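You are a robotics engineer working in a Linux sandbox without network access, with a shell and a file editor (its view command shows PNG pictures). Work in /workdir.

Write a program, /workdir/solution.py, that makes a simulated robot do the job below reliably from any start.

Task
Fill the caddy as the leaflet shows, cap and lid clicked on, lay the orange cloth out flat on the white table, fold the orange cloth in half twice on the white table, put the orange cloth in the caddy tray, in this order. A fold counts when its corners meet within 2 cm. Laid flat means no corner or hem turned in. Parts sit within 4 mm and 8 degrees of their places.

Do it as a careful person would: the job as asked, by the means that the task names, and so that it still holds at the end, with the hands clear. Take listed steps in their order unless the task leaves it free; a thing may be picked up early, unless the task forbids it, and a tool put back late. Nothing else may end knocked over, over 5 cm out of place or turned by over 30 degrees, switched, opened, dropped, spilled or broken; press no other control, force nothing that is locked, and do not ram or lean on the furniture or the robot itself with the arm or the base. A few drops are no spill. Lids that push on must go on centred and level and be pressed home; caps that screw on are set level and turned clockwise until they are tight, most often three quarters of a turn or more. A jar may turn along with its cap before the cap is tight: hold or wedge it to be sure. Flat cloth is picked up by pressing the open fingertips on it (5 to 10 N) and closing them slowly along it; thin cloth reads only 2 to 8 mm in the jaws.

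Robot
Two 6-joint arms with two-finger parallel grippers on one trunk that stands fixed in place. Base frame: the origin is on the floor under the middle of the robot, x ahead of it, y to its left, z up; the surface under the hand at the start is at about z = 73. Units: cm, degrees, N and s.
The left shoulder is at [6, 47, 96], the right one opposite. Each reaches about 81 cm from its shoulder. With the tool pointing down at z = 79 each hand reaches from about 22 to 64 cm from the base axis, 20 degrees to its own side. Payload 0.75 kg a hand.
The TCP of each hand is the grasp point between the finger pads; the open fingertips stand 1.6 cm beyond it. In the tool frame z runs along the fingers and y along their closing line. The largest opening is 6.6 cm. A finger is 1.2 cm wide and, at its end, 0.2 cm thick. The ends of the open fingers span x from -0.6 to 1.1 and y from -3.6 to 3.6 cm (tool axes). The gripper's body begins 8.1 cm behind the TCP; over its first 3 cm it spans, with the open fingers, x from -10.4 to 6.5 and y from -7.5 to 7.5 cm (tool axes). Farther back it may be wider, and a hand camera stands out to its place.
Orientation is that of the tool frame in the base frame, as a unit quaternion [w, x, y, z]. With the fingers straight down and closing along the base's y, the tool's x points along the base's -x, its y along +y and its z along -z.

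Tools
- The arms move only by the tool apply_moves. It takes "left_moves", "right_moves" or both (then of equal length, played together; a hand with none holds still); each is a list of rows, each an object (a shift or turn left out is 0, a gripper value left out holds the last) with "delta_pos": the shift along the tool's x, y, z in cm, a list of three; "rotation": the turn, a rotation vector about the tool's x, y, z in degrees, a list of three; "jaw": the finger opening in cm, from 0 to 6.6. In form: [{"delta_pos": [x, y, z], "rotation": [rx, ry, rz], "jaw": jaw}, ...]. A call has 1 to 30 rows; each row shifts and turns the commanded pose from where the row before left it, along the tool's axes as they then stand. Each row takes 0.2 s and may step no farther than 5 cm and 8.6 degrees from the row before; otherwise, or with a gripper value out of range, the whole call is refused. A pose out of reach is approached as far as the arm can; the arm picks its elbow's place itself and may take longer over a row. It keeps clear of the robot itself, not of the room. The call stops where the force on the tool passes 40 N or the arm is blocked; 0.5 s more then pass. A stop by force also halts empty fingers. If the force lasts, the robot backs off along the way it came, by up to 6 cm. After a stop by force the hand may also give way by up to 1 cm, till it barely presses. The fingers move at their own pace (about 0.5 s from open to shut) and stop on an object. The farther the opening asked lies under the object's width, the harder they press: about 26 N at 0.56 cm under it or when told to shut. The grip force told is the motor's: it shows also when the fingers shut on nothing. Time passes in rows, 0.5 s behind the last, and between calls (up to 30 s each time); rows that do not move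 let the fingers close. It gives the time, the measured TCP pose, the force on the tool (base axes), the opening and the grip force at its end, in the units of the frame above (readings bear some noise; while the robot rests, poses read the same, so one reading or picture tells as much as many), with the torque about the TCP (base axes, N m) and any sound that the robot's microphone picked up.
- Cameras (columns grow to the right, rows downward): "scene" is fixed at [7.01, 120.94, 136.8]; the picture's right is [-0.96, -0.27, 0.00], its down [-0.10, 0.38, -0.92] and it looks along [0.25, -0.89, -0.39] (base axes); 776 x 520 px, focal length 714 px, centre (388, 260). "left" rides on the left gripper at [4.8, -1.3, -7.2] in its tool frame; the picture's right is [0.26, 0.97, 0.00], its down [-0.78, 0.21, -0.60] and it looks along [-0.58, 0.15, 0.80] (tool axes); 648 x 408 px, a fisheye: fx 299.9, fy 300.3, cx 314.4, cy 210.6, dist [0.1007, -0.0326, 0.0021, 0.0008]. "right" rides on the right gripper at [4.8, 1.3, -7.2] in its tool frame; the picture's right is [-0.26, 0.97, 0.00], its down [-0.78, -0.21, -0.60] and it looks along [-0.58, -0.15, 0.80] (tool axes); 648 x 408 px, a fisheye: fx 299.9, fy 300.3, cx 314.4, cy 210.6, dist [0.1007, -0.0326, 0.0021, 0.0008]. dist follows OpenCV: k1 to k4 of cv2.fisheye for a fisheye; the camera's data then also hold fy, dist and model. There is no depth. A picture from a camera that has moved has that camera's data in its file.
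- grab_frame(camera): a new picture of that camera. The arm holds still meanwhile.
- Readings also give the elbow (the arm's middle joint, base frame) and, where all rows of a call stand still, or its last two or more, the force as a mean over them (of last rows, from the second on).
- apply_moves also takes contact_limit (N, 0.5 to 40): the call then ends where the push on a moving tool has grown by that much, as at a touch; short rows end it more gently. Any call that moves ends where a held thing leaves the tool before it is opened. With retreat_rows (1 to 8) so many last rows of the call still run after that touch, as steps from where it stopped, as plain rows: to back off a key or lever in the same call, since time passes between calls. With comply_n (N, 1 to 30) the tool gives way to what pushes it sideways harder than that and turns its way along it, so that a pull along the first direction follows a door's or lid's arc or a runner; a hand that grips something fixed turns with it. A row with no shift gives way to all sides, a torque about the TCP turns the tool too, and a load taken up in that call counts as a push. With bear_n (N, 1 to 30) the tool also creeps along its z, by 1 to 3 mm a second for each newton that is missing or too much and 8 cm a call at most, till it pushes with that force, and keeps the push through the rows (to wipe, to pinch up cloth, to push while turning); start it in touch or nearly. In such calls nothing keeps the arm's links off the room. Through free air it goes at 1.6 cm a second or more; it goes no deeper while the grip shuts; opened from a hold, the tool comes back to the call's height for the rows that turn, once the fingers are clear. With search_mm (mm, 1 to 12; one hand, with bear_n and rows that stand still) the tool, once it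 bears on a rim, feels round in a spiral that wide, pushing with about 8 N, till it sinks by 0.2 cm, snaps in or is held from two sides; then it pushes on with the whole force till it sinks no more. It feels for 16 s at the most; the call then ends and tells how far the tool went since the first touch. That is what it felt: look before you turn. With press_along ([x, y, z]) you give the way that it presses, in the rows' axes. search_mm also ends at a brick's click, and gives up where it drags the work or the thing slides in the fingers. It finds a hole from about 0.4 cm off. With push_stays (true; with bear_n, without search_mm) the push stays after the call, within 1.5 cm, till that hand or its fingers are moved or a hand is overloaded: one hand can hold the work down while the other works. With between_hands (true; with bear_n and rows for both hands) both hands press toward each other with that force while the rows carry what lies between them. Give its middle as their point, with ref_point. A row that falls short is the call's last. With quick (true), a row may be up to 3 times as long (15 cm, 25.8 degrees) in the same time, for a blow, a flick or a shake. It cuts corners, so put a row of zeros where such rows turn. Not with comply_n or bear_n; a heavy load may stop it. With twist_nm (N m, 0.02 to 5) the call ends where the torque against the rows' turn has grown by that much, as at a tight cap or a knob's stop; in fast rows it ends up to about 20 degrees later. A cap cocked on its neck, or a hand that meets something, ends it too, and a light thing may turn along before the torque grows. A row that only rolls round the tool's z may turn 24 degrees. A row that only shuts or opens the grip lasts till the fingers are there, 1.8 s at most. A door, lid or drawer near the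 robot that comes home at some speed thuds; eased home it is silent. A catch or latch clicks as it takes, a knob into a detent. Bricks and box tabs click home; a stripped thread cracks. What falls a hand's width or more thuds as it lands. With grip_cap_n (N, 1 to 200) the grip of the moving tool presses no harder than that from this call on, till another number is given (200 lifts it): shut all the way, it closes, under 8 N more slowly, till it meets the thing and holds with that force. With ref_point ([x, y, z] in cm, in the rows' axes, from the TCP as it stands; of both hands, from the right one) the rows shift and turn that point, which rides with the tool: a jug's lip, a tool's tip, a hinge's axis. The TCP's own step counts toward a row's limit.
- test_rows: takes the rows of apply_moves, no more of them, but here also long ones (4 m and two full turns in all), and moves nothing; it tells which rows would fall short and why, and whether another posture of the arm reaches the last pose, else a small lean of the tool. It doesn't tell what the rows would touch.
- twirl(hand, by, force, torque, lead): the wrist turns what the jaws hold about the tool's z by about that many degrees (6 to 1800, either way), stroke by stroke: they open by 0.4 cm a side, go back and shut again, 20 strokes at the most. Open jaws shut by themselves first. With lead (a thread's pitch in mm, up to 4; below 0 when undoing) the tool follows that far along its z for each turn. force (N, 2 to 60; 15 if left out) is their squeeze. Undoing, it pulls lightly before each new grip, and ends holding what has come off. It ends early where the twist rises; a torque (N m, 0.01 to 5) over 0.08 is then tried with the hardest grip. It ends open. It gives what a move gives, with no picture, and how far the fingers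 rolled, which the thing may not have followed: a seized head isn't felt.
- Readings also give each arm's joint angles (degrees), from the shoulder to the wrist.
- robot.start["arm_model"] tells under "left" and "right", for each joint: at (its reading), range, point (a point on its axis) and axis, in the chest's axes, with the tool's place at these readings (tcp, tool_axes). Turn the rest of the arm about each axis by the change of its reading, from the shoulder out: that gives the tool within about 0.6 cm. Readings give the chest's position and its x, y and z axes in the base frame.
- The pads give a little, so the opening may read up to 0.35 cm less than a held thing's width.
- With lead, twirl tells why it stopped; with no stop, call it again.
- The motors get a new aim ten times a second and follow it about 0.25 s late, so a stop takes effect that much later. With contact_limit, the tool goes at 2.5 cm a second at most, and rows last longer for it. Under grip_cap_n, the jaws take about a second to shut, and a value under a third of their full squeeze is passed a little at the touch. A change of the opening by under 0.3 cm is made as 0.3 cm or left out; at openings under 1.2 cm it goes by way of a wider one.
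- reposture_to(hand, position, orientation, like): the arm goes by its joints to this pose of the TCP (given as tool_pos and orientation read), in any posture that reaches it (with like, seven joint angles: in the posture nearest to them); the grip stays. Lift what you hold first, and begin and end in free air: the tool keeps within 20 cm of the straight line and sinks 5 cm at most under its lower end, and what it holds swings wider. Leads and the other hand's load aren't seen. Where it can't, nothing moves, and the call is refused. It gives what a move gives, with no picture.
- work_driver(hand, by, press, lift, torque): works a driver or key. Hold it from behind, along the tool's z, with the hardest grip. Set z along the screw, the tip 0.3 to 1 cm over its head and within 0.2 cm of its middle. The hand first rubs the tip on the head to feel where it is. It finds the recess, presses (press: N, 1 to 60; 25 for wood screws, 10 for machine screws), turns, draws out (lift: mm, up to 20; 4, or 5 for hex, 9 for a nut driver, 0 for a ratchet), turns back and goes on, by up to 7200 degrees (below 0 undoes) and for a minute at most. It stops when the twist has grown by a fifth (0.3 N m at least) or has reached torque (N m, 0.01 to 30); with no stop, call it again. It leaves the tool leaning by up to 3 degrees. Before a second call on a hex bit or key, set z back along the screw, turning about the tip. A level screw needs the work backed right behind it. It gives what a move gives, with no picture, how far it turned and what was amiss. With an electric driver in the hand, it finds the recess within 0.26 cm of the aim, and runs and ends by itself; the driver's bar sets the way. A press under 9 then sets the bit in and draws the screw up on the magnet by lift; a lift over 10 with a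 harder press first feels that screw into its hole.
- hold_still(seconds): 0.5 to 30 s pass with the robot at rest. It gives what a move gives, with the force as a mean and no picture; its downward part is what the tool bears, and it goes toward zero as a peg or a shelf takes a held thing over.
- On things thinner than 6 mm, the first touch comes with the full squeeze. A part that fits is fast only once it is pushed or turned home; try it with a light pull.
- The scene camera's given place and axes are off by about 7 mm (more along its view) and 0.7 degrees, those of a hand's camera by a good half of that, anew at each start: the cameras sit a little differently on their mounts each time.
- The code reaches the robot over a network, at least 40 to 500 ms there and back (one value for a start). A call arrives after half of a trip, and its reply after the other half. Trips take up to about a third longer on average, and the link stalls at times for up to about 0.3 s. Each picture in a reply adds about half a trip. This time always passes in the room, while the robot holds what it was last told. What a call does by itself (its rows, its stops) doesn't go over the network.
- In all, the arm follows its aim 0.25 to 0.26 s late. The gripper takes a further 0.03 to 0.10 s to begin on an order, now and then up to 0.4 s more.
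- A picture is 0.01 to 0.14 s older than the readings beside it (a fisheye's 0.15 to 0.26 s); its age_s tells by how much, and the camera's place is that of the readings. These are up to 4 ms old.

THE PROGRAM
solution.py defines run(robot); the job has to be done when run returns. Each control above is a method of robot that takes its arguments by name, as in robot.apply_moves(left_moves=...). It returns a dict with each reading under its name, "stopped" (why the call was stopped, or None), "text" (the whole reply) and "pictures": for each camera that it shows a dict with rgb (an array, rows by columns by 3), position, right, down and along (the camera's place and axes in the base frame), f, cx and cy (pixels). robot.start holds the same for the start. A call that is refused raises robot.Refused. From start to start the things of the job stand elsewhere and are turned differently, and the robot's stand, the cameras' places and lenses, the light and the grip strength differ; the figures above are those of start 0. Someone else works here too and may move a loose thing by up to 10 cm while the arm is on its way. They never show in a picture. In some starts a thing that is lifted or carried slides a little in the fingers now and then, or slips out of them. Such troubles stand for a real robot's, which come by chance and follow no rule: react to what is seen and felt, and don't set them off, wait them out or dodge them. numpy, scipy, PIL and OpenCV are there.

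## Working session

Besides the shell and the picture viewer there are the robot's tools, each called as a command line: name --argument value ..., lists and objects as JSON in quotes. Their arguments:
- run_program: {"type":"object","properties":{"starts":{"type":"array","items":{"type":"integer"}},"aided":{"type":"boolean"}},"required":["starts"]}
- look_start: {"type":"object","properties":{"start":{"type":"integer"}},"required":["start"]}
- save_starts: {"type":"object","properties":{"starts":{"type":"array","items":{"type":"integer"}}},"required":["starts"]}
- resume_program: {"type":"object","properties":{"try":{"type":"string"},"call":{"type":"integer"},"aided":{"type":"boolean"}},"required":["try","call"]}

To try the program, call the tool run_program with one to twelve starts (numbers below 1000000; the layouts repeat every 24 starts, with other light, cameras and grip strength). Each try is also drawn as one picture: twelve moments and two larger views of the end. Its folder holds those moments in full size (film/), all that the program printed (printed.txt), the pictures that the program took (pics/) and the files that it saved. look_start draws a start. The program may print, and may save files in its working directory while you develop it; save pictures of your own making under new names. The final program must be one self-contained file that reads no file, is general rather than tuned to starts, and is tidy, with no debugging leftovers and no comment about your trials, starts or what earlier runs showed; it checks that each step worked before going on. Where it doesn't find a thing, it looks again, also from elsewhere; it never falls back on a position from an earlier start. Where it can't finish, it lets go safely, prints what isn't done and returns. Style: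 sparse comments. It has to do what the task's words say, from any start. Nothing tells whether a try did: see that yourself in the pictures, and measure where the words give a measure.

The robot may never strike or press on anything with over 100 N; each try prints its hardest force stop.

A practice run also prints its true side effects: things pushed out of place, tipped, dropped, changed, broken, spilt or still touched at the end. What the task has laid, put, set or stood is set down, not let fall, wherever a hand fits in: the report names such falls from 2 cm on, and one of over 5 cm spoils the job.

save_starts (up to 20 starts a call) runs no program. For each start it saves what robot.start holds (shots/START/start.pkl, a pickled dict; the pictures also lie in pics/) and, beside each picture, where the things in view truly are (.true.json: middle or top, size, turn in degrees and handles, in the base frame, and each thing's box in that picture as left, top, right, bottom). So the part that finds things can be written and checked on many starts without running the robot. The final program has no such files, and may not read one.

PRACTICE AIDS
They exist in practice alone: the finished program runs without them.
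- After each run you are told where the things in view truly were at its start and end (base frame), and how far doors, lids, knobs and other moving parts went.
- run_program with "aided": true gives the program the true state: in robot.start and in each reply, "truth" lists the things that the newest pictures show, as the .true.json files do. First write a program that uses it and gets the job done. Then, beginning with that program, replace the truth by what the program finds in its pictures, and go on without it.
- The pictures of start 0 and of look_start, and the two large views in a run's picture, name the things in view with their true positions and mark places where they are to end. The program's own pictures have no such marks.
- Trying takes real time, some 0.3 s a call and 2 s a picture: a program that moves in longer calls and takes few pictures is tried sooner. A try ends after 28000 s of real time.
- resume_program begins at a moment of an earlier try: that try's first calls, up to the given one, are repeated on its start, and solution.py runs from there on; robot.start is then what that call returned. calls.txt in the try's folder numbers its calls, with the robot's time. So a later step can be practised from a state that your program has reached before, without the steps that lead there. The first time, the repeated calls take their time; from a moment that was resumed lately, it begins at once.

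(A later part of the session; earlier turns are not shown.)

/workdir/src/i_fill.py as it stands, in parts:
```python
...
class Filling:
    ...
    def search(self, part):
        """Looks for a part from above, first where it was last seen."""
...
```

```bash
cd /workdir && cat src/f_sheet.py src/g_cloth.py
```

```text
# ---------------------------------------------------------------- the cloth as seen from above

SIDE = 27.0


def across(v):
    return vec(-v[1], v[0])


def angle_between(a, b):
    return abs(wrap(heading(a) - heading(b)))


def line_through(points):
    middle = points.mean(0)
    along = np.linalg.svd(points - middle, full_matrices=False)[2][0]
    return middle, along * np.sign(along @ (points[-1] - points[0]))


class Corner:
    """A convex corner of an outline. Its sides lead ahead and back along the outline and stay straight for runs."""

    def __init__(self, outline, index):
        self.index, self.sides, self.runs, middles = index, [], [], []
        for way in (1, -1):
            points = outline[(index + way * np.arange(len(outline) // 2)) % len(outline)]
            end = 14
            for _ in range(4):
                middle, along = line_through(points[3:min(max(end - 3, 14), 40)])
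                end = 3 + int(np.argmax(np.r_[np.abs((points[3:] - middle) @ across(along)) > 0.7, True]))
            middles.append(middle)
            self.sides.append(along)
            self.runs.append(norm(points[end - 1] - points[0]))
        self.angle = angle_between(*self.sides)
        self.p = outline[index]
        meet = middles[0] + self.sides[0] * np.linalg.lstsq(np.column_stack(self.sides), middles[1] - middles[0], None)[0][0]
        self.blunt = norm(meet - self.p)
        if self.blunt < 1.2:
            self.p = meet
        self.trueness = math.exp(-((self.angle - 88) / 18) ** 2 - (self.blunt / 1.2) ** 2) * min(1, min(self.runs) / 6)


class Sheet:
    """The cloth's outline. Each later group of views overrides the earlier ones where it sees."""
    CELL, STEP, LOW = 0.2, 0.25, vec(18, -62)

    def __init__(self, *groups, level=TABLE + 0.15):
        grid = self.LOW + self.CELL * np.moveaxis(np.indices((290, 580)), 0, -1)
        points = np.dstack([grid, np.full(grid.shape[:2], level)])
        shown = np.full(grid.shape[:2], np.nan, np.float32)
        for views in groups:
            least = np.fmin.reduce([self.cloth_in(view, points) for view in views])
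            shown = np.where(np.isnan(least), shown, least)
        self.groups, self.unseen = groups, np.isnan(shown)
        labels, n = ndimage.label(cv2.morphologyEx((shown > 0.42).view(np.uint8), cv2.MORPH_OPEN, np.ones((3, 3), np.uint8)))
        sizes = np.bincount(labels.ravel(), minlength=2)[1:]
        self.found = sizes.max() * self.CELL ** 2 > 12
        self.corners, self.whole = [], False
        if not self.found:
            return
        self.mask = ndimage.binary_fill_holes(labels == 1 + sizes.argmax())
        self.mask |= (shown > 0.42) & ndimage.binary_dilation(self.mask, iterations=3)
        self.whole = not (ndimage.binary_dilation(self.mask, iterations=2) & ~self.mask & self.unseen).any()
        self.area = self.mask.sum() * self.CELL ** 2
        self.middle = grid[self.mask].mean(0)
        self.inside = np.float32(self.CELL * np.where(self.mask, ndimage.distance_transform_edt(self.mask) - 0.5,
                                                      0.5 - ndimage.distance_transform_edt(~self.mask)))
        contours = cv2.findContours(self.mask.view(np.uint8), cv2.RETR_EXTERNAL, cv2.CHAIN_APPROX_NONE)[0]
        ring = self.LOW + self.CELL * ndimage.gaussian_filter1d(max(contours, key=len)[:, 0, ::-1] * 1.0, 1, 0, mode='wrap')
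        if cv2.contourArea(np.float32(ring), True) < 0:
            ring = ring[::-1]
        ring = np.vstack([ring, ring[:1]])
        along = np.r_[0, np.cumsum(np.linalg.norm(np.diff(ring, axis=0), axis=1))]
        self.outline = np.column_stack([np.interp(np.arange(0, along[-1], self.STEP), along, c) for c in ring.T])
        ahead, back = np.roll(self.outline, -9, 0) - self.outline, self.outline - np.roll(self.outline, 9, 0)
        bend = wrap(np.degrees(np.arctan2(ahead[:, 1], ahead[:, 0]) - np.arctan2(back[:, 1], back[:, 0])))
        peaks = (bend > 28) & (bend == ndimage.maximum_filter1d(bend, 15, mode='wrap'))
        self.corners = [Corner(self.outline, k) for k in np.flatnonzero(peaks)]

    @staticmethod
    def cloth_in(view, points):
        """How orange each point looks; not a number where something dark or the picture's edge hides it."""
        hue, saturation, value = np.moveaxis(view.hsv, -1, 0)
        orange = saturation * np.clip(2 - np.abs(wrap(hue - COLOURS['orange'][0])) / 9, 0, 1)
        dark = cv2.dilate(((value < 0.42) & (saturation < 0.3)).view(np.uint8), np.ones((5, 5), np.uint8)) > 0
        px = view.pixels(points)
        hidden = (sample(dark.view(np.uint8), px, cv2.INTER_NEAREST) > 0) | ~view.sees(px)
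        return np.where(hidden, np.nan, sample(np.float32(orange), px))

    def depth(self, points):
        """How far points lie inside the outline."""
        return sample(self.inside, ((np.asarray(points) - self.LOW) / self.CELL)[..., ::-1])

    def between(self, a, b):
        """The outline from one corner ahead to another."""
        return np.roll(self.outline, -a.index, 0)[:(b.index - a.index) % len(self.outline) + 1]

    def corner_near(self, p, within):
        near = [c for c in self.corners if norm(c.p - p) < within]
        return min(near, key=lambda c: norm(c.p - p) + abs(c.angle - 88) / 30, default=None)

    def quad(self):
        """The four corners that span most of the cloth, anticlockwise, and how far the outline strays from them."""
        if len(self.corners) < 4:
            return None, 99.0
        best = max(itertools.combinations(self.corners, 4), key=lambda cs: cv2.contourArea(np.float32([c.p for c in cs])))
        stray = max(np.abs((self.between(a, b) - a.p) @ across(unit(b.p - a.p))).max()
                    for a, b in zip(best, best[1:] + best[:1]))
        return np.array([c.p for c in best]), stray


# ---------------------------------------------------------------- taking hold of the cloth

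Stance = collections.namedtuple('Stance', 'cost q skew pitch opening')


class Grip:
    """A hand's hold near a corner of the cloth. along leads from the corner along an edge, inward away from that edge.

    skew is how far the fingers' closing line is turned for the sake of reach, spin how far the cloth is turned once lifted.
    """

    def __init__(self, arm, sheet, corner, along, inward, spin=0.0, layers=1):
        self.arm, self.sheet, self.corner, self.along, self.inward = arm, sheet, corner, along, inward
        self.spin, self.layers, self.stance, self.facing = spin, layers, None, -45 * arm.sign

    def follow(self, sheet, within):
        seen = sheet.corner_near(self.corner, within)
        self.sheet, self.corner = sheet, seen.p if seen else self.corner

    def stances(self, balls, front, attempt):
        """Poses on the table that are within reach and clear of the balls, near the one chosen before if there is one."""
        arm, stances = self.arm, []
        balls = sunk(balls[np.linalg.norm(balls[:, :2] - self.corner, axis=1) < 28], 0, 4)
        spare, room = (0.4, 0.5) if self.stance else (1.0, 0.9)
        for skew in self.SKEWS:
            closing = self.closing() + skew
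            middle, opening, misfit = self.place(toward(closing), attempt)
            if misfit > 7 or middle[0] - opening / 2 * abs(toward(closing)[0]) < front + 0.3:
                continue
            for yaw in (arm.yaw_at(middle, closing + s) for s in (-90, 90)):
                twist = abs(self.hanging_yaw(yaw, skew) - self.facing)
                if twist > 150 or self.stance and abs(yaw - self.stance.q[3]) > 35:
                    continue
                for pitch in range(-36, 37, 4):
                    q = tip_pose(at(middle, TABLE), yaw, pitch * toward(yaw) + self.roll(opening, attempt) * toward(closing))
                    if arm.spare(raised(q, -1)) > spare and min(clearance(q, gap, balls) for gap in (0, opening)) > room:
                        stances.append(Stance(misfit + 0.025 * abs(pitch) + 0.02 * abs(skew) + 0.006 * twist, q, skew, pitch, opening))
        return stances

    def hanging_yaw(self, yaw, skew):
        return yaw + self.spin

    def line(self):
        return toward(self.closing() + self.stance.skew)

    def rolled(self, q, by, shift=0.0):
        return tip_pose(tip_of(q) + at(shift * self.line(), 0), q[3], q[4:] + by * self.line())

    def roll(self, gap, attempt):
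        return 0.0

    def pull(self):
        return 0.0

    def pinned(self):
        return None

    def shutting(self, shares, attempt):
        """Rows that narrow the opening to shares of what it is."""
        arm, q = self.arm, self.arm.aim
        actual = (arm.now[4:] - self.stance.pitch * toward(self.stance.q[3])) @ self.line()
        poses = [self.rolled(q, self.roll(arm.gap * s, attempt) + self.DEFLECTION * (1 - s) - actual, self.pull() * (1 - s)) for s in shares]
        return [dict(row, jaw=float(arm.gap * s)) for row, s in zip(arm.rows(poses), shares)]


class Pinch(Grip):
    """Both fingertips stand on the cloth, at least a margin inside its outline, and gather its top layer."""
    SKEWS, FORCE, PARTING, DEFLECTION = range(-90, 90, 15), 8, 4.5, 0

    def __init__(self, *args, margin=0.7, **more):
        super().__init__(*args, **more)
        self.margin = margin

    def closing(self):
        return heading(self.along)

    def place(self, line, attempt):
        opening = 4.0 + 0.5 * attempt
        middles = self.corner + np.moveaxis(np.mgrid[-9:9.1:0.25, -9:9.1:0.25], 0, -1).reshape(-1, 2)
        inside = np.min([self.sheet.depth(middles + s * (opening / 2 + 0.1) * line + t * across(line))
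                         for s in (-1, 1) for t in (-0.5, 0.5)], axis=0)
        costs = np.linalg.norm(middles - self.corner - self.along, axis=1) + 5 * np.maximum(self.margin + 0.2 * attempt - inside, 0)
        return middles[costs.argmin()], opening, costs.min() - 1.5 * (self.margin - 0.7)


class Hem(Grip):
    """One finger pins the cloth while the other, on the table, pushes its edge up between them."""
    SKEWS, FORCE, PARTING, DEFLECTION, THICK, MARGIN = range(-40, 41, 10), 14, 1.7, 2, 0.11, 1.0
    PULL1 = 1

    def __init__(self, *args, inset=1.7, depth=2.3, **more):
        super().__init__(*args, **more)
        self.wanted, self.inset, self.depth, self.level, self.pin = (inset, depth), inset, depth, 0.0, None

    def closing(self):
        return heading(self.inward)

    def hanging_yaw(self, yaw, skew):
        return yaw - skew + self.spin

    def roll(self, gap, attempt):
        """The lean that keeps the outer finger on the table while the inner one stands on the cloth."""
        return min(7.0, math.degrees(self.THICK * self.layers / max(gap, 1.6))) + (0, -1.5, 2)[attempt]

    def pull(self):
        """How far the hand moves inward as it shuts. More than keeps the inner finger still takes the lower layers too."""
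        return self.stance.opening / 2 + 0.8 if self.layers > 1 else self.PULL1 * self.stance.opening / 2

    def to_edge(self, pin, line):
        steps = np.arange(0, 6, 0.05)
        inside = np.max([self.sheet.depth(pin - steps[:, None] * line + t * across(line)) for t in (-0.6, 0, 0.6)], 0)
        return steps[np.argmax(np.r_[inside[:-1] < 0, True])]

    def place(self, line, attempt):
        inset, depth = self.wanted
        pins = self.corner + depth * self.inward + np.arange(inset, inset + 5, 0.2)[:, None] * self.along
        k = int(np.argmax(self.sheet.depth(pins) > 1.0))
        opening = self.to_edge(pins[k], line) + self.MARGIN
        return pins[k] - opening / 2 * line, opening, 2 + 0.2 * k if 2.4 < opening < 6.3 else math.inf

    def pinned(self):
        """Notes which point of the cloth the inner finger stands on. Gives the shift that the hand needs, if any."""
        arm, line, opening = self.arm, self.line(), self.stance.opening
        self.level = arm.tip[2] - TABLE - 0.1 * self.layers
        self.follow(Sheet(*self.sheet.groups, [arm.look()], level=arm.tip[2]), 1.5)
        self.pin = arm.tip[:2] + opening / 2 * line
        self.depth, self.inset = (self.pin - self.corner) @ self.inward, (self.pin - self.corner) @ self.along
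        margin, aside = opening - self.to_edge(self.pin, line), max(self.wanted[0] - self.inset, 0)
        self.margin_note = margin
        if abs(margin - self.MARGIN) > 0.75 or aside > 0.7:
            return capped((margin - self.MARGIN) * line + aside * self.along, 1.5)

    def landing(self):
        """The turn and the pitch that keep the hand within its wrist's range and off the other one, near the robot."""
        outward = self.arm.sign * self.stance.q[3] > 0
        return vec(-self.stance.skew - 18 * self.arm.sign, -15) if outward else vec(-self.stance.skew, 9)

    def pose(self, p, z, lean, turned=0.0, pitch=None):
        """The hand over a point, leaned inward and turned from the way it took hold, and pitched as the reach asks."""
        yaw, line = self.stance.q[3] + turned, toward(self.closing() + self.stance.skew + turned)
        wanted = self.stance.pitch if pitch is None else pitch
        poses = [tip_pose(at(p, TABLE + self.level + z), yaw, lean * line + pitch * toward(yaw))
                 for pitch in sorted(range(-40, 41, 2), key=lambda pitch: abs(pitch - wanted))]
        return next((q for q in poses if self.arm.spare(q) > 0.7), max(poses, key=self.arm.spare))


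class Handling:
    def __init__(self, cell):
        self.cell, self.left, self.right = cell, cell.left, cell.right
        self.middle, self.front = vec(46, cell.caddy.origin[1] + 26), None

    def survey(self):
        """The cloth's outline from high up, with both hands clear of it."""
        for attempt in range(4):
            target = at(np.clip(self.middle, (36, -14), (50, 14)), TABLE)
            self.cell.go({arm: [raised(arm.aim, max(0, 82 - arm.aim[2])), arm.viewing(target, 48, -85 * arm.sign, (0, -7 * arm.sign))]
                          for arm in self.cell.arms}, step=4.8, jaw=6.6, rest=1)
            self.views = [[self.right.look()]]
            sheet = Sheet(*self.views)
            if not sheet.whole or self.front is None:
                self.views.insert(0, [self.left.look()])
                sheet = Sheet(*self.views)
            if self.front is None:
                self.front, _, self.right_end, self.left_end = self.cell.free_table(sum(self.views, self.cell.views))
            if sheet.found and (sheet.whole or attempt):
                self.middle = sheet.middle
                return sheet
            self.middle = sheet.middle if sheet.found else vec(40, (-14, 14, 0, 0)[attempt])
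        raise Trouble('the cloth was not found')

    def plan(self, grips, held=(), attempt=0):
        """Chooses the grips' stances so that the hands also keep clear of each other. Tells whether there are any."""
        balls, options = np.vstack([self.cell.obstacles()] + [hand_balls(grip.arm.now) for grip in held]), []
        for grip in grips:
            options.append(grip.stances(balls, self.front, attempt))
            if not options[-1]:
                return False
        costs = sum(np.ix_(*[[stance.cost for stance in stances] for stances in options]))
        if len(grips) > 1:
            others = np.array([sunk(hand_balls(stance.q), -3, 0, 3) for stance in options[1]])
            room = np.array([clearance(stance.q, stance.opening, others) for stance in options[0]])
            costs = costs + np.where(room > 0.5, 0.5 * np.maximum(2 - room, 0), math.inf)
        if costs.min() == math.inf:
            return False
        for grip, stances, k in zip(grips, options, np.unravel_index(costs.argmin(), costs.shape)):
            grip.stance = stances[k]
        return True

    def hover(self, grips):
        ways = {}
        for grip in grips:
            over = grip.arm.eased(raised(grip.stance.q, 7))
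            ways[grip.arm] = [grip.arm.eased(raised(over, np.clip(grip.arm.aim[2] - over[2], 0, 9))), over]
        self.cell.go(ways, step=4.8, jaw=4.5, rest=1)

    def close(self, grips, attempt):
        """Stands the open fingertips down, presses and shuts them slowly, with all hands at once."""
        cell = self.cell
        poses = {grip.arm: grip.stance.q for grip in grips}
        cell.go({arm: [raised(q, 3.2)] for arm, q in poses.items()}, jaw={grip.arm: grip.stance.opening for grip in grips})
        cell.creep({arm: raised(q, 0.9) for arm, q in poses.items()}, 0.7, False)
        for grip in grips:
            for tries_left in (2, 1, 0):
                grip.arm.press(grip.FORCE + attempt, rest=4)
                shift = grip.pinned()
                if shift is None or not tries_left:
                    break
                self.note_step('repin', shift, grip.margin_note)
                q = tip_pose(grip.arm.tip + at(shift, 0), grip.stance.q[3], grip.stance.q[4:])
                grip.arm.creep(raised(grip.arm.now, 1.2), 0.7, False)
                grip.arm.creep(raised(q, 1.2), 0.7, False)
                grip.arm.creep(raised(q, 0.2), 0.5, False)
        for _ in range(3):
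            shares = np.r_[np.linspace(1, 0, int(max(arm.gap for arm in poses) / 0.45) + 2)[1:], 0, 0]
            if not cell.press({grip.arm: grip.shutting(shares, attempt) for grip in grips},
                              float(np.mean([grip.FORCE for grip in grips])) + attempt):
                break

    def take(self, grips):
        """Looks closely and takes hold; a hand that misses tries again. Tells whether all hands hold the cloth."""
        held, empty = [], grips
        for attempt in range(3):
            self.hover(empty)
            for grip in empty:
                grip.follow(Sheet(*self.views, [grip.arm.look()], level=TABLE + 0.15 * grip.layers), 3.0)
            if not all(grip.sheet.found for grip in empty) or not self.plan(empty, held, attempt):
                self.note_step('no plan')
                break
            self.close(empty, attempt)
            for grip in empty:
                self.note_grasp(grip, attempt)
            held = [grip for grip in grips if 0.07 < grip.arm.gap < 1.6]
            empty = [grip for grip in grips if grip not in held]
            if not empty:
                return True
            self.cell.go({grip.arm: [raised(grip.arm.aim, 2)] for grip in empty}, jaw=2.0)
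        self.let_go(held, vec(0, 0))
        return False

    def holding(self, grips):
        return all(grip.arm.gap > 0.07 for grip in grips)

    def let_go(self, grips, away):
        """Opens a little and draws the fingers back along themselves, then up."""
        if grips:
            self.cell.play({grip.arm: [{'jaw': float(j), 'delta_pos': [0, 0, -0.002]} for j in np.linspace(1, grip.PARTING, 3)]
                            for grip in grips})
            self.cell.go({grip.arm: [raised(grip.arm.aim + np.r_[at(out * away, 0) - back * axes(grip.arm.aim)[:, 2], 0, 0, 0], up)
                                     for back, out, up in ((1, 0.9, 0), (2.5, 1.5, 0.5), (2.5, 1.5, 4.5))] for grip in grips}, step=1.5)

    def note_grasp(self, *a):
        pass

    def note_step(self, *a):
        pass


# ---------------------------------------------------------------- laying it out

class Spreading(Handling):
    def __init__(self, cell):
        super().__init__(cell)
        self.doubtful, self.hems_only, self.chance = None, False, np.random.default_rng(1)

    def centre_for(self, width):
        """Where along the table a cloth of some width is within both hands' reach and clear of other things."""
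        low, high = self.right_end + width / 2 + (6.5 if width < 31 else 9), self.left_end - width / 2 - 4
        return float(np.clip(1, low, high)) if low < high else (low + high) / 2

    def pairs(self, sheet, daring, stuck=False):
        """Grips for both hands to lift the cloth by, the likeliest first."""
        options, share = [], sheet.area / SIDE ** 2
        for a, b in itertools.permutations(sheet.corners, 2):
            length, line, edge = norm(b.p - a.p), unit(b.p - a.p), sheet.between(a, b)
            stray = np.abs((edge - a.p) @ across(line)).max()
            if share > 0.4 and 16 < length < SIDE + 2.5 and stray < 2.5 and len(edge) * sheet.STEP < 1.3 * length:
                doubtful = self.doubtful is not None and max(abs(c.p[0] - self.doubtful) for c in (a, b)) < 6
                score = (2 + (0.15 if share > 0.62 else 0.04) * min(length - 26, 0) + 0.4 * (a.trueness + b.trueness)
                         - 0.1 * stray - (0.35 if share > 0.62 else 1) * doubtful)
                ends = [(a, line, across(line)), (b, -line, across(line))]
            elif length > 11 and a.index < b.index:
                score = length / 40 + sum(0.2 * np.clip((130 - c.angle) / 40, 0, 1) - 0.06 * min(c.blunt, 2) for c in (a, b))
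                ends = [(c, c.sides[0], across(c.sides[0])) if c.runs[0] > c.runs[1] else (c, c.sides[1], -across(c.sides[1]))
                        for c in (a, b)]
            else:
                continue
            options.append((score + 0.15 * abs(line[1]) + daring * self.chance.normal(), ends))

        def grip(arm, hems, spin, corner, *ways):
            if hems and (self.hems_only or share > 0.62 and corner.trueness > 0.3):
                return Hem(arm, sheet, corner.p, *ways, spin)
            return Pinch(arm, sheet, corner.p, *ways, spin, margin=3.0 if stuck and corner.angle > 70 else 0.7)

        for _, ends in sorted(options, key=lambda option: -option[0])[:8]:
            ends.sort(key=lambda end: -end[0].p[1])
            for (a, b), hems in itertools.product((ends, ends[::-1]), (True, False) if self.hems_only or share > 0.62 else [False]):
                spin = wrap(90 - heading(a[0].p - b[0].p))
                if abs(spin) < 105:
                    yield [grip(arm, hems, spin, *end) for arm, end in zip(self.cell.arms, (a, b))]

    def abreast(self, grips, span, x, z):
        """Poses of both hands that hold the cloth across the table, leaned apart as far as they need to be."""
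        y = self.centre_for(span + 3.5)
        for lean in range(0, 40, 4):
            poses = {g.arm: g.arm.tip_at(vec(x, y + g.arm.sign * span / 2, TABLE + z), g.hanging_yaw(g.stance.q[3], g.stance.skew),
                                         (0, -g.arm.sign * lean)) for g in grips}
            if clearance(poses[self.left], 0.2, hand_balls(poses[self.right])) > 2:
                break
        return poses

    def carry(self, grips, span, way, step=3.0):
        poses = [self.abreast(grips, span, self.front + x, z) for x, z in way]
        return self.cell.go({grip.arm: [p[grip.arm] for p in poses] for grip in grips}, step) is None and self.holding(grips)

    def lift(self, grips, span):
        """Raises both hands and turns them about their middle till they are abreast."""
        goals, start = self.abreast(grips, span, self.front + 7, 30), (self.left.tip + self.right.tip) / 2
        shift, ways = sum(map(tip_of, goals.values())) / 2 - start, {}
        for grip in grips:
            q, ways[grip.arm] = grip.arm.aim, []
            for share, z in ((0, 8), (0.25, 18), (0.5, 24), (0.75, 28)):
                R = turn([0, 0, share * grip.spin])
                tip = at(start + share * shift + R @ (grip.arm.tip - start), grip.arm.tip[2] + z)
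                ways[grip.arm].append(tip_pose(tip, q[3] + share * grip.spin, R[:2, :2] @ q[4:]))
            ways[grip.arm].append(goals[grip.arm])
        self.cell.go(ways)

    def spread(self, grips):
        """Lifts the cloth, draws it taut, and trails it over the table's edge, which wipes it smooth."""
        span = norm((self.left.tip - self.right.tip)[:2]) - 0.5
        self.lift(grips, span)
        while span < 35 and self.holding(grips):
            wanted = span + 2.2
            self.carry(grips, wanted, [(7, 30)])
            span = min(wanted, norm(self.left.tip - self.right.tip) + 0.5)
            if wanted - span > 0.7:
                span -= 1.1
                break
        self.note_step('taut', span)
        end = np.interp(span, (28, 32), (SIDE - 0.6, 22))
        if self.holding(grips) and self.carry(grips, span, [(-4, 30), (-4, 30), (-4, 30), (-4, 13)], 2.5):
            self.note_step('hang')
            self.carry(grips, span, [(8, 10), (end - 8, 5.5), (end - 2.5, 2), (end, 0.8)])
            self.note_step('laid')
        else:
            self.carry(grips, span, [(4, 28), (end - 4, 1)])
        self.doubtful, self.middle = self.front + end, vec(self.front + 16, self.centre_for(span + 3.5))
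        self.let_go(grips, vec(1, 0))

    def shake_out(self, sheet):
        """Lifts the cloth by one corner and trails it across the middle of the table."""
        corners = sorted(sheet.corners, key=lambda c: c.angle + 15 * self.chance.normal())
        grips = [(Hem if self.hems_only else Pinch)(arm, sheet, c.p, c.sides[0], across(c.sides[0]))
                 for c in corners for arm in sorted(self.cell.arms, key=lambda arm: -arm.sign * c.p[1])]
        grip = next((grip for grip in grips if self.plan([grip])), None)
        if grip is None:
            return False
        arm, y = grip.arm, self.centre_for(36)
        self.cell.park(*[other for other in self.cell.arms if other is not arm])
        if not self.take([grip]):
            return False
        way = [arm.tip_at(vec(self.front + x, y + arm.sign * side, TABLE + z))
               for x, side, z in ((17, -8, 38), (17, -6, 31), (15, 7, 17), (14, 14, 4), (14, 15, 0.6))]
        arm.go(raised(arm.aim, 8), raised(arm.aim, 22), *way)
        self.let_go([grip], vec(0, arm.sign))
        self.doubtful, self.middle = None, vec(self.front + 15, y)
        return True

    def is_flat(self, sheet, slack=0.0):
        corners, stray = sheet.quad()
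        if stray > 1.1 + slack or sheet.area < (0.94 - 0.04 * slack) * SIDE ** 2:
            return False
        sides, diagonals = (np.linalg.norm(corners - np.roll(corners, k, 0), axis=1) for k in (1, 2))
        return sides.min() > SIDE - 1.1 - slack and diagonals.min() > 1.414 * SIDE - 1.5 - slack and corners[:, 0].min() > self.front

    def lay_flat(self, ready):
        """Lifts and lays the cloth till it lies flat and ready(sheet) gives something, which is returned."""
        areas = []
        for lift in range(16):
            sheet = self.survey()
            areas.append(sheet.area / SIDE ** 2)
            result = self.is_flat(sheet, min(0.7, 0.2 * sum(area > 0.9 for area in areas[:-1]))) and ready(sheet)
            if result:
                return result
            stuck = len(areas) > 2 and 0.42 < min(areas[-3:]) and max(areas[-3:]) < 0.56
            grips = next((pair for pair in self.pairs(sheet, 0.03 * lift, stuck) if self.plan(pair)), None)
            if grips and self.take(grips):
                self.spread(grips)
                areas, self.hems_only = [] if stuck else areas, False
            elif not grips and self.shake_out(sheet):
                self.hems_only = False
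            else:
                self.hems_only = not self.hems_only
        raise Trouble('the cloth would not lie flat')
```

```bash
cd /workdir && cat src/h_fold.py; sed -n 1,150p src/e_cell.py
```

```text
# ---------------------------------------------------------------- folding it and putting it away

def in_order(corners):
    """Near right, near left, far right and far left corner."""
    corners = corners[np.argsort(corners[:, 0])]
    return [p for pair in (corners[:2], corners[2:]) for p in pair[np.argsort(pair[:, 1])]]


def box_of(sheet):
    return in_order(cv2.boxPoints(cv2.minAreaRect(np.float32(sheet.outline))).astype(float))


class Folding(Spreading):
    LEAN, PEEL, BEYOND = 25, 1.04, 0.4

    def far_hems(self, sheet, corners, layers):
        """The far hems and the near corners, if both hands can take hold. Close together, they stand back to back."""
        near_right, near_left, far_right, far_left = corners
        inward = unit(near_left + near_right - far_left - far_right)
        hems = [Hem(arm, sheet, corner, arm.sign * across(inward), inward, layers=layers, inset=1.2 + 0.5 * layers)
                for arm, corner in zip(self.cell.arms, (far_left, far_right))]
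        for hem in hems if layers > 1 else ():
            hem.facing = 90 * hem.arm.sign
        return inward[0] < -0.97 and self.plan(hems) and (hems, [near_left, near_right])

    def turn_over(self, hems, targets):
        """Takes hems and carries them over, till their corners lie on the targets."""
        if not self.take(hems):
            return False
        out = -hems[0].inward * max(0.5, max(self.front + 1.8, 28) - min(target[0] for target in targets))
        starts, targets = [hem.pin + out for hem in hems], [target + out for target in targets]

        def poses(over, height, droop=0.0):
            goals = {}
            for hem, start, target in zip(hems, starts, targets):
                p = start + over * (target + hem.inset * hem.along + (self.BEYOND - hem.depth) * hem.inward - start)
                lean = min(8 + (self.LEAN - 8) * over ** 1.5, 5 * (p[0] - 27))
                turned, pitch = (0, hem.stance.pitch) + min(1, 1.5 * over) * (hem.landing() - (0, hem.stance.pitch))
                goals[hem.arm] = hem.pose(p, max(height * (SIDE / 2 - hem.depth), 1.2) + droop, -lean, turned, pitch)
            return goals

        def through(*way):
            way = [poses(*point, 0.8) for point in way]
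            self.cell.go({hem.arm: [goals[hem.arm] for goals in way] for hem in hems}, step=2.2, rest=1)

        for way in (((0, 0.16), (0.1, 0.42), (0.27, 0.75), (0.5, self.PEEL), (0.68, 0.92 * self.PEEL / 1.04)), [(0.85, 0.5)]):
            through(*way)
            for k, hem in enumerate(hems):
                seen = Sheet([hem.arm.look()], level=TABLE + hem.level + 0.15 * hem.layers).corner_near(targets[k], 2.5)
                self.note_step('land %s target %s seen %s' % (hem.arm.side[0], targets[k].round(1), seen and (seen.p.round(1), round(seen.angle))))
                targets[k] = seen.p if seen and abs(seen.angle - 90) < 20 else targets[k]
        self.cell.creep(poses(0.96, 0.23), 1.2)
        self.cell.creep(poses(1, 0), 0.6)
        self.note_step('down', [tip_of(q).round(1) for q in poses(1, 0).values()])
        held = self.holding(hems)
        self.let_go(hems, hems[0].inward)
        self.cell.go({hem.arm: [hem.pose(target - hem.inward + 1.5 * hem.along, 7, 0, *hem.landing())]
                      for hem, target in zip(hems, targets)}, jaw=6.6, rest=1)
        for hem in hems:
            hem.arm.look()
            self.note_step('landed')
        self.middle = np.mean(targets, 0) - SIDE / 4 * hems[0].inward
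        return held

    def slide(self, start, yaw, goal, by):
        """Stands the open fingertips on the folded cloth and slides it to a point, turning it by an angle."""
        arm = self.left

        def on_way(share, z):
            turned = yaw + share * by / 0.85  # the cloth slips a little as it turns
            return tip_pose(at(start + min(1, 1.6 * share) * (goal - start), z), turned, 12 * toward(turned))

        self.cell.park(self.right)
        arm.go(on_way(0, 90), on_way(0, TABLE + 4), step=4.8, jaw=6.6)
        arm.creep(on_way(0, TABLE + 1.3), 0.9)
        arm.press(12, rest=4)
        self.note_step('slide0', arm.tip.round(1), arm.now[3:].round(1))
        z, steps = tip_of(arm.aim)[2], int(max(norm(goal - start) / 0.7, abs(by) / 5)) + 2
        self.cell.press({arm: arm.rows([on_way(min(1, k / steps), z) for k in range(1, steps + 2)])}, 12)
        self.cell.press({arm: arm.rows([arm.aim + np.r_[s * (goal - arm.tip[:2]), 0, 0, 0, 0] for s in (0.4, 0.8, 1.1, 1.1)])}, 12)
        self.note_step('slide1', arm.tip.round(1), arm.now[3:].round(1))
        arm.go(raised(arm.aim, 2), raised(arm.aim, 7), step=1.5)
        self.middle = goal

    def first_fold(self, sheet):
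        placed = abs(sheet.middle[1] - self.centre_for(SIDE)) < 4 and sheet.middle[0] < self.front + 20
        return placed and self.far_hems(sheet, in_order(sheet.quad()[0]), 1)

    def second_fold(self, sheet):
        """Slides the folded cloth round till it points away from the robot, and folds it again."""
        goal = vec(min(self.front + 0.5, 27.5) + SIDE / 2, max(0, self.right_end + 13))
        for _ in range(3):
            near_right, near_left, far_right, _ = corners = box_of(sheet)
            length = max(near_left - near_right, far_right - near_right, key=norm)
            by = -((heading(length) + 45) % 180 - 45)
            fold = abs(by) < 8 and norm(sheet.middle - goal) < 2.5 and self.far_hems(sheet, corners, 2)
            if fold:
                return self.turn_over(*fold)
            self.slide(sheet.middle, -90 - by, goal, by)
            sheet = self.survey()
            if not self.folded(sheet, SIDE):
                break
        return False

    def folded(self, sheet, length):
        """Whether the outline is that of an evenly folded cloth."""
        a, b, c, _ = box_of(sheet)
        short, long = sorted((norm(b - a), norm(c - a)))
        self.note_step('box %.2f x %.2f fill %.3f' % (long, short, sheet.area / short / long))
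        return -2.2 < long - length < 1.8 and -2 < short - SIDE / 2 < 1.5 and sheet.area > 0.82 * short * long

    def stow(self, sheet):
        """Takes the cloth by its last fold and trails it over the tray's wall."""
        loose, _, corner, other = box_of(sheet)
        inward, arm = unit(loose - corner), self.right
        self.cell.park(self.left)
        self.cell.find_caddy(arm)
        caddy = self.cell.caddy
        turned = wrap(caddy.yaw + 90 - heading(inward))
        hem = Hem(arm, sheet, corner, unit(other - corner), inward, turned, 4, inset=norm(other - corner) / 2, depth=3.0)
        if not self.plan([hem]) or not self.take([hem]):
            return False
        x, start = hem.inset - norm(other - corner) / 2, arm.tip[:2]
        arm.go(*[hem.pose(start - out * inward + side * across(inward), z, 8, share * turned)
                 for out, side, z, share in ((1, 0, 3, 0), (2, 0, 8, 0), (1, 1, 12, 0.5), (1, 5, 10, 1))], step=2)
        self.note_step('stow up')
        for ahead, z in ((min(20, caddy.local(arm.tip)[1] - 4), 7), (9, 6.5), (1, 5.5), (-3.5, 3.5)):
            if not self.holding([hem]):
                self.middle = arm.tip[:2] + (0, 5)
                return False
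            arm.go(hem.pose(caddy.world([x, ahead, 0]), z, self.LEAN, turned, 14), step=2.2)
            self.note_step('trail')
        arm.creep(hem.pose(caddy.world([x, -5, 0]), 2, self.LEAN, turned, 14), 0.8)
        self.note_step('stow down', caddy.local(arm.tip))
        self.let_go([hem], -toward(caddy.yaw + 90) / 2)
        self.middle = caddy.origin[:2]
        return True

    def finish(self):
        for _ in range(4):
            hems, targets = self.lay_flat(self.first_fold)
            self.note_step('FLAT')
            self.turn_over(hems, targets)
            self.doubtful = self.middle[0] - SIDE / 4
            sheet = self.survey()
            if self.folded(sheet, SIDE):
                self.second_fold(sheet)
                self.doubtful = None
                sheet = self.survey()
                if self.folded(sheet, SIDE / 2) and self.stow(sheet):
                    return
        raise Trouble('the cloth would not fold evenly')


# ---------------------------------------------------------------- the work place

BENCH = (16.5, 83.0)  # front edge and top of the robot's own stand


class Cell(Rig):
    """The arms, and the caddy by which their readings are corrected."""

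    def __init__(self, robot):
        super().__init__(robot)
        self.caddy, self.parts, self.fixtures = None, make_parts(), []
        self.views = [arm.placed(View(robot.start['pictures'][arm.side])) for arm in self.arms]

    def home(self, arm):
        return pose(arm.shoulder + vec(25, -3 * arm.sign, 4), 0)

    def park(self, *arms):
        ways = {arm: [raised(arm.aim, max(0, 92 - arm.aim[2])), self.home(arm)]
                for arm in arms if norm(arm.aim - self.home(arm)) > 3}
        if ways:
            self.go(ways, step=4.8)

    def look_from(self, arm, q, jaw=6.6):
        """A picture from high up, with the other arm out of the way."""
        self.park(*[other for other in self.arms if other is not arm and abs(other.now[1] - q[1]) < 45])
        arm.fly(raised(arm.aim, max(0, 92 - arm.aim[2])), arm.eased(q), jaw=jaw)
        return arm.look()

    def facing(self, arm, p, target):
        """A pose at p that has the target in the open part of the picture."""
        yaw = arm.azimuth(p) + np.clip(wrap(heading(target - p) - arm.azimuth(p)), -150, 150)
        lean = math.degrees(math.atan2(norm((target - p)[:2]) + 4.8, p[2] + 7.2 - target[2])) - 20
        return pose(p, yaw, np.clip(lean, -15, 45) * toward(yaw))

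    def adjust(self, views):
        """Fits the caddy's place and the offsets of all joints to views that were each placed by the caddy."""
        caddy, rows = self.caddy, views[0].grey.shape[0]
        usual = [np.linalg.inv(arm.levers(arm.shoulder + vec(42, 0, -8), attitude(0))) for arm in self.arms]

        def place(x):
            caddy.origin, caddy.R = at(x, TABLE), turn([0, 0, x[2]])
            errors = x[3:].reshape(-1, 6)
            for arm, to_joints, error in zip(self.arms, usual, errors):
                arm.offsets = to_joints @ error
            for view, error in zip(views, errors[2:]):
                view.arm.reckon(view, error)

        def edges(x):
            place(x)
            kept, signs = zip(*map(caddy.edges_seen, views))

            def image(x):
                place(x)
                return np.concatenate([view.pixels(caddy.world(caddy.pairs[keep])) + (0, k * rows)
                                       for k, (view, keep) in enumerate(zip(views, kept))])

            return np.concatenate(signs), image

        x = np.r_[caddy.origin[:2], caddy.yaw, np.zeros(12), np.ravel([view.arm.error_in(view) for view in views])]
        prior = np.r_[x[:3], 0 * x[3:]], np.r_[9, 9, 20, ([0.2] * 3 + [2] * 3) * 2, ([0.1] * 3 + [0.15] * 3) * len(views)]
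        x, share, _ = fit_edges(np.vstack([view.grey for view in views]), edges, x, prior, (3, 5, 4, 3, 2, 2), 5)
        place(x)
        self.fit_note = share, x
        return share > 0.7 and np.abs(x[15:]).max() < 0.6

    def sight(self, view, used):
        """Adds a view to those that the calibration rests on, if it shows the caddy."""
        caddy = self.caddy or Caddy.guess(view)
        share, count = caddy.locate(view.arm.reckon(view), 1.5 if used and view.arm is self.left else 3, 3.5, 8)
        if share > 0.65 and count > 80:
            self.caddy = caddy
            used.append(view)
            return self.adjust(used)
        return False

    def calibrate(self):
        for y in (-25, -40, -12):
            self.caddy, used = None, []
            if y != -25 or not self.sight(self.views[1], used):
                self.views.append(self.look_from(self.right, pose(vec(32, y, 108), 0)))
                if not self.sight(self.views[-1], used):
                    continue
            middle, good = self.caddy.world([2, 0, 0]), []
            for arm, p in ((self.right, middle + vec(-17, -11, 31)), (self.right, middle + vec(-8, 0, 21)),
                           (self.right, middle + vec(-17, 19, 29)), (self.left, vec(30, max(middle[1] + 22, -8), 102))):
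                self.views.append(self.look_from(arm, self.facing(arm, p, middle)))
                good.append(self.sight(self.views[-1], used))
            if good[-1] and len(used) > 3:
                for view in self.views:
                    view.arm.reckon(view)
                return
        raise Trouble('the cameras could not be set by the caddy')

    def set_caddy(self, caddy):
        self.caddy = caddy
        for part in self.parts:
            if part.placed:
                part.base = caddy.place_of(part, part.seat)

    def find_caddy(self, arm, hold=None):
        """Looks for the caddy from high up, wherever it stands now."""
        middle = self.caddy.world([2, 0, 0])
        for offset in ((-15, 0, 31), (-15, 12, 33), (-15, -12, 33)):
            view = self.look_from(arm, self.facing(arm, middle + offset, middle), None if hold else 6.6)
            if hold:
                hold.part.hide(view, *hold.world())
            seen = Caddy.guess(view).seen_in(view, 3, 2.5, 8)
            if seen and seen.share > 0.55:
                return self.set_caddy(Caddy(seen.origin, seen.yaw))
        raise Trouble('the caddy was not found')

    def free_table(self, views):
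        """Front, back, right and left bound of the bare table beside the caddy. What lies beyond is kept clear of."""
        right = self.caddy.world([(x, Caddy.HALF, 0) for x in (-Caddy.HALF, Caddy.END)])[:, 1].max()
        xs, ys = np.arange(19, 80, 0.25), np.arange(right + 2, 45, 0.5)
        grid = np.dstack([*np.meshgrid(xs, ys, indexing='ij'), np.full((len(xs), len(ys)), TABLE)])
        steps, green, printed = [], False, False
        for view in views:
            px = view.pixels(grid)
            hue, saturation, value = np.moveaxis(sample(view.hsv, px, cv2.INTER_NEAREST), -1, 0)
            seen = ndimage.binary_erosion(view.sees(px), iterations=3, border_value=1)
            plain = seen & ~ndimage.binary_dilation(saturation > 0.3, iterations=6)
            shade = np.log(sample(view.rgb, px) + 10)
            steps.append(np.where(plain, np.abs(np.roll(shade, 2, 0) - np.roll(shade, -2, 0)).max(-1), np.nan))
            green = green | seen & (np.abs(hue - 75) < 30) & (saturation > 0.3)
            printed = printed | plain & (value < 0.7 * ndimage.maximum_filter(value, (7, 1)))
        step = np.ma.median(np.ma.masked_invalid(np.hstack(steps)[3:80]), 1).filled(0)
        lines = (step == ndimage.maximum_filter1d(step, 9)) & (step >= 0.5 * (step.max() + np.median(step)))
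        self.room_note = step
        front = xs[3:80][lines].max() + 1.2
        back = grid[printed & (grid[..., 0] > front + 36), 0].min(initial=80) - 3
        labels, _ = ndimage.label(ndimage.binary_opening(green, iterations=2) & (grid[..., 0] < back) & (grid[..., 0] > front))
        large = (labels > 0) & (np.bincount(labels.ravel())[labels] > 200) & (grid[..., 1] > right + 20)
        left = grid[large, 1].min(initial=45)
        self.fixtures += [(back + 1 + z / 2, y, TABLE + z, 1) for y in np.arange(right - 20, 40, 2) for z in range(0, 27, 2)]
        self.fixtures += [(x, left + 2 + z / 2, TABLE + z, 2) for x in np.arange(front + 12, back, 2) for z in range(0, 8, 2)]
        return front, back, right, left

    def obstacles(self, but=None):
        """What a hand may run into, as balls."""
        caddy, edge = self.caddy, Caddy.HALF - 0.2
        balls = [(BENCH[0] - 2, y, BENCH[1] - 2, 4.5) for y in range(-60, 60, 2)]
        balls += [(*caddy.world([*p, 1.7]), 0.5) for u in np.linspace(-edge, edge, 20) for e in (-edge, edge)
                  for p in ((u, e), (e, u))]
        balls += [(*caddy.world([x + r * math.cos(a), y + r * math.sin(a), top - 0.4]), 0.4)
                  for x, y, _, r, top in Caddy.SOCKETS.values() for a in np.arange(0, 6.2, 0.5)]
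        balls += [ball for part in self.parts if part is not but and part.base is not None for ball in part.balls()]
        return np.array(balls + self.fixtures)
```

```bash
cd /workdir && cat > tmp/sm.py <<'E'
import sys,re,glob
run=sys.argv[1]
for d in sorted(glob.glob('runs/%s_start*'%run), key=lambda d:int(d.split('start')[-1])):
    if len(sys.argv)>2 and d.split('start')[-1] not in sys.argv[2:]: continue
    out=[]
    for l in open(d+'/notes.txt'):
        w=l.split()
        if not w: continue
        if w[0]=='VARIANT': out.append(l.strip()[8:])
        elif 'SURVEY' in l:
            m=re.search(r'SURVEY (\d+) area ([\d.]+)( open ([\d.]+))?',l); out.append('\n  #%s[%s] %s'%(m.group(1),w[0],m.group(4) or m.group(2)))
            m=re.search(r'stray ([\d.]+)',l)
            if m: out.append('s'+m.group(1))
        elif len(w)>1 and w[1] in('Hem','Pinch'): out.append('%s%s%s:%s'%(w[1][0],w[2],w[3] if w[3]!='0' else '',w[-1]))
        elif 'taut' in l: out.append('T%.0f'%float(w[2]))
        elif w[0] in('FLAT','FOLD1','FOLD2','END','SHAKE'): out.append(l.strip())
        elif 'no plan' in l: out.append('NOPLAN')
        elif 'repin' in l: out.append('rp')
        elif 'STOP' in l: out.append('!'+('reach' if 'reach' in l else 'left' if 'left the tool' in l else 'force' if 'force' in l else l[10:40]))
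        elif 'Error' in l or 'Trouble' in l: out.append(l.strip())
    print(d.split('/')[1], re.sub(r'\n  #',' |#',' '.join(out)))
E
python tmp/sm.py 038
```

```text
038_start0 (0, 1.04)  |#1[30] 0.30 Pl:0.32 Pr:0.16 T31  |#2[55] 0.45 Pl:0.16 Pr:0.2 T18  |#3[72] 0.80 s0.6 Hl:0.96 Hr:0.2 T24  |#4[93] 0.96 s0.5 FLAT 547 !reach !reach !reach Hl:0.8 Hr:0.8  |#5[125] 0.87 s2.0 FOLD1 [15.5 24.2]  |#6[131] 0.87 s2.0 Pl:0.0 Pr:0.2 Pl1:0.36 T19  |#7[156] 0.79 s0.7 Hl:0.24 Hr:0.2 T26  |#8[176] 0.96 s0.8 FLAT 947 !reach !reach !reach Hl:0.88 Hr:0.76 !left  |#9[207] 0.94 s0.4 FOLD1 [24.6 25.5]  |#10[209] 0.94 s0.6 !left !reach !reach Hl:0.16 Hr:0.2 T22  |#11[231] 0.95 s0.5 Hl:0.16 Hr:0.16 T26  |#12[252] 0.98 s0.5 FLAT 1307 !reach !left !reach Hl:0.4 Hr:0.16 !left  |#13[284] 0.59 FOLD1 [ 4.9 14.9]  |#14[290] 0.59 Pl:0.16 Pr:0.8 T20  |#15[307] 0.57 Pl:0.0 Pr:0.2 Pl1:0.28 T19  |#16[332] 0.80 s1.3 Hl:0.16 Hr:0.16 T23  |#17[352] 0.96 s0.6 FLAT 1881 !reach !reach !reach Hl:0.64 Hr:0.52  |#18[383] 0.97 s0.6 FOLD1 [26.8 26.8]  |#19[385] 0.97 s0.6 FLAT 1976 !reach !reach !left Hl:0.6 Hr:1.12  |#20[416] 0.97 s0.6 FOLD1 [26.6 26.9]  |#21[418] 0.97 s0.6 FLAT 2057 !reach !reach !reach Hl:1.52 Hr:2.0 !force !reach !reach !reach Hr1:0.2 !reach !reach !reach Hl2:1.16  |#22[470] 0.65 FOLD1 [ 5.3 23.8]  |#23[476] 0.65
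038_start2 !reach !reach (1, 1.04)  |#1[26] 0.24 !reach Pl:0.81 Pr:0.0 Pr1:0.29 T28  |#2[58] 0.51 !left Pl:0.25 Pr:0.13 T19  |#3[77] 0.80 s0.9 Hl:0.54 Hr:0.22 T24  |#4[99] 0.97 s0.9 Hl:0.61 Hr:0.16 T27  |#5[122] 0.96 s2.3 Pl:0.18 Pr:0.2 T20  |#6[143] 0.87 s3.0 Hl:0.32 Hr:0.18 T22  |#7[164] 0.84 s1.8 rp !reach rp !reach !reach !reach !reach Hl:2.48 Hr:2.56 Hl1:0.22 Hr1:0.18 T25  |#8[211] 0.81 s1.1 rp rp Hl:0.16 Hr:0.4 T24  |#9[246] 0.98 s0.5 NOPLAN  |#10[252] 0.98 s0.6 NOPLAN  |#11[258] 0.98 s0.5 rp rp rp !reach !reach !reach Hl:2.02 Hr:2.0 rp rp Hl1:0.14 Hr1:0.18 T24  |#12[317] 0.98 s1.6 FLAT 1708 Hl:0.2 Hr:0.23  |#13[343] 0.49 FOLD1 [1.7 3.4]  |#14[345] 0.49
038_start3 !reach !reach !reach (0, 1.15)  |#1[21] 0.22 Pl:0.2 Pr:0.09 T8  |#2[37] 0.23 Pl:0.27 Pr:1.12 T20  |#3[58] 0.40 Pl:0.31 Pr:0.19 T17  |#4[75] 0.57 Pl:0.2 Pr:0.2 T18  |#5[95] 0.70 Hl:0.17 Hr:0.2 T24  |#6[118] 0.89 s0.6 !reach !reach !reach Hl:0.19 Hr:0.0 Hr1:0.15 T25  |#7[149] 0.90 s1.6 rp rp !reach !reach !reach Hl:1.1 Hr:1.34 T37  |#8[186] 0.89 s1.4 rp rp Hl:0.17 Hr:0.2 T23  |#9[220] 0.92 s2.1 NOPLAN  |#10[229] 0.92 s2.2 Pl:0.2 Pr:0.22 T20  |#11[247] 0.82 s2.0 rp rp rp Hl:0.26 Hr:0.17 T25  |#12[284] 0.90 s1.0
038_start4 !reach !reach !reach !opped in row 1 (right hand): t !reach (1, 1.15)  |#1[22] 0.26 Pl:0.62 Pr:0.18 T11  |#2[42] 0.50 Pl:0.56 Pr:0.36 T19  |#3[64] 0.67 Hl:0.12 Pr:0.18 !left T19  |#4[83] 0.30 Pl:0.28 Pr:0.18 T24  |#5[107] 0.56 !left Pl:0.2 Pr:0.18 T13  |#6[130] 0.74 Hl:0.16 Hr:0.18 T24  |#7[150] 0.97 s0.6 Pl:0.2 Pr:0.22 T20  |#8[171] 0.81 s0.8 Hl:0.2 Hr:0.18 T24  |#9[195] 0.94 s1.1 Hl:0.18 Hr:0.18 T23  |#10[216] 0.96 s1.1 Hl:0.2 Hr:0.2 T25  |#11[241] 0.95 s0.5 FLAT 1516 Hl:0.42 Hr:0.18  |#12[267] 0.50 FOLD1 [0.9 4.9]  |#13[276] 0.50  |#14[286] 0.50  |#15[296] 0.50  |#16[299] 0.50 FOLD2 False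 [ 1.1  4.4 23.2 23.2 27.5 27.5]  |#17[302] 0.50 !left Pl:0.2 Pr:0.96 T24  |#18[325] 0.48
038_start5 !reach !reach (0, 1.04)  |#1[26] 0.30 Pl:0.22 Pr:0.44 T20  |#2[51] 0.52 !left Pl:0.18 Pr:0.15 T17  |#3[71] 0.67 Pl:0.18 Pr:0.22 T22  |#4[91] 0.68 Pl:0.3 Pr:0.3 T14  |#5[112] 0.61 Hl:0.18 Hr:0.18 T24  |#6[134] 0.91 s1.6 Hl:0.18 Hr:0.7 !left T29  |#7[157] 0.30 SHAKE Pl:0.85  |#8[170] 0.36 Pl:0.41 Pr:0.41 T22  |#9[188] 0.53 Pl:0.37 Pr:0.22 T31  |#10[208] 0.50
038_start7 !reach !reach !reach (1, 1.04)  |#1[25] 0.31 SHAKE Pr:0.19  |#2[39] 0.34 Pl:0.2 Pr:0.2 T30  |#3[62] 0.46 Pl:0.31 Pr:0.24 T20  |#4[82] 0.53 Pl:0.22 Pr:0.22 T11  |#5[100] 0.60 Pl:0.22 Pr:0.19 T21  |#6[121] 0.61 Hl:0.88 Hr:0.19 T19  |#7[141] 0.79 Hl:0.27 Hr:0.88 T20  |#8[163] 0.79 Pl:0.0 Pr:0.19 Pl1:0.2 T18  |#9[188] 0.74 Hl:0.19 Hr:0.2 T23  |#10[209] 0.88 s2.1
038_start8 !reach !reach !reach (0, 1.15)  |#1[29] 0.21 NOPLAN  |#2[38] 0.21 NOPLAN  |#3[49] 0.21 NOPLAN  |#4[58] 0.21 NOPLAN  |#5[67] 0.21 Pl:0.63 Pr:0.32 T22  |#6[91] 0.44 !force Pl:0.03 Pr:2.76 Pl1:0.7 Pr1:2.73 Pr2:0.24 T16  |#7[131] 0.60 Hl:0.17 Hr:0.28 T26  |#8[153] 0.95 s0.6 FLAT 1153 rp rp !reach !reach !reach Hl:0.17 Hr:0.24  |#9[192] 0.50 FOLD1 [1.3 3.8]  |#10[194] 0.50 Pl:0.45 Pr:0.66 T23  |#11[212] 0.51 Pl:0.21 Pr:0.35 T21  |#12[230] 0.79 s1.2 Hl:0.17 Hr:0.59 T26 !left  |#13[251] 0.23
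038_start9 (1, 1.15)  |#1[22] 0.20 NOPLAN  |#2[28] 0.20 rp !reach !reach !reach Hl:1.66 Hr:1.78 NOPLAN !reach  |#3[52] 0.22 SHAKE Pr:0.2  |#4[65] 0.29 Pl:0.0 Pr:0.83 Pl1:0.0 Pl2:0.86 T27  |#5[101] 0.50 Pl:0.0 Pr:0.23 Pl1:0.18 T14  |#6[127] 0.48 !reach Pl:0.23 Pr:0.0 Pr1:0.2 T17  |#7[153] 0.55 Pl:0.16 Pr:0.0 Pr1:0.16 T22  |#8[180] 0.77 s0.6 Hl:0.16 Hr:0.0 Hr1:0.16 T25  |#9[210] 0.96 s0.6 FLAT 1793 Hl:0.18 Hr:0.22  |#10[236] 0.50 FOLD1 [2.1 3.1]  |#11[238] 0.50
038_start16 !reach !reach !force !reach (0, 1.04)  |#1[25] 0.25 SHAKE Pr:0.33  |#2[38] 0.33 Pl:0.2 Pr:0.24 T21  |#3[56] 0.46 Pl:0.2 Pr:0.18 T23  |#4[76] 0.56 Pl:0.2 Pr:0.77 T18  |#5[93] 0.76 Hl:0.2 Hr:0.22 T24  |#6[115] 0.93 s1.8 !reach !reach !reach Hl:0.64 Hr:0.18 !left T36  |#7[146] 0.39 SHAKE Pr:0.66  |#8[158] 0.25 Pl:0.22 Pr:0.22 T27  |#9[178] 0.43 Pl:0.2 Pr:0.24 T13  |#10[195] 0.53 Pl:0.13 Pr:0.22 T16  |#11[214] 0.81 s3.7 Hl:0.22 Pr:0.2 T22  |#12[235] 0.84 s3.1
038_start17 (1, 1.04)  |#1[26] 0.33 Pl:0.77 Pr:0.67 T28  |#2[51] 0.57 Pl:0.16 Pr:0.19 T20  |#3[69] 0.76 rp rp Hl:0.19 Hr:0.19 T21  |#4[99] 0.94 s0.9 Hl:0.22 Hr:0.22 T23  |#5[120] 0.92 s0.7 FLAT 919 Hl:0.26 Hr:0.26 !reach  |#6[146] 0.50 FOLD1 [1.4 3.3]  |#7[156] 0.50  |#8[166] 0.51 Hl:0.32 Hr:0.26  |#9[194] 0.29 FOLD2 True [ 0.6  2.9  3.2 15.8 16.3 18.4]  |#10[197] 0.29 Pl:0.45 Pr:0.42 T20  |#11[217] 0.32 !left Pl:0.0 Pr:0.16 Pl1:0.22 T24  |#12[245] 0.77
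038_start21 !reach !reach !reach !reach !reach (0, 1.15)  |#1[25] 0.22 NOPLAN  |#2[33] 0.22 NOPLAN  |#3[39] 0.22 NOPLAN  |#4[45] 0.22 Pl:0.24 Pr:0.36 T18  |#5[68] 0.25 Pl:0.88 Pr:0.18 T32  |#6[91] 0.37 Pl:0.7 Pr:0.36 !left T35  |#7[113] 0.20 SHAKE Pl:0.36  |#8[126] 0.33 Pl:0.28 Pr:0.28 T30  |#9[146] 0.43 Pl:0.28 Pr:0.4 T18  |#10[165] 0.35 !left Pl:0.18 Pr:0.84 T16  |#11[186] 0.37 Pl:0.34 Pr:1.06 T15  |#12[205] 0.36 Pl:0.96 Pr:0.2 T30  |#13[230] 0.23
038_start36 !reach !reach !reach !reach !reach !opped in row 1 (right hand): t (1, 1.15)  |#1[26] 0.26 SHAKE Pl:0.86  |#2[38] 0.28 Pl:0.47 Pr:0.5 T22  |#3[57] 0.49 Pl:0.31 Pr:0.32 T17  |#4[75] 0.49 Pl:0.22 Pr:0.25 T23  |#5[97] 0.76 s1.6 Hl:0.77 Hr:0.22 T22  |#6[121] 0.87 s2.1 Pl:0.14 Pr:0.22 T18  |#7[139] 0.74 rp Hl:0.67 Hr:0.23 T23  |#8[170] 0.88 s2.4 !left Pl:0.16 Pr:0.25 T18  |#9[186] 0.28 !left Pl:0.34 Pr:0.43 T10  |#10[207] 0.21 Pl:0.16 Pr:0.65 T11  |#11[226] 0.18 !left !left Pl:0.85 Pr:0.2 T8  |#12[248] 0.30
```

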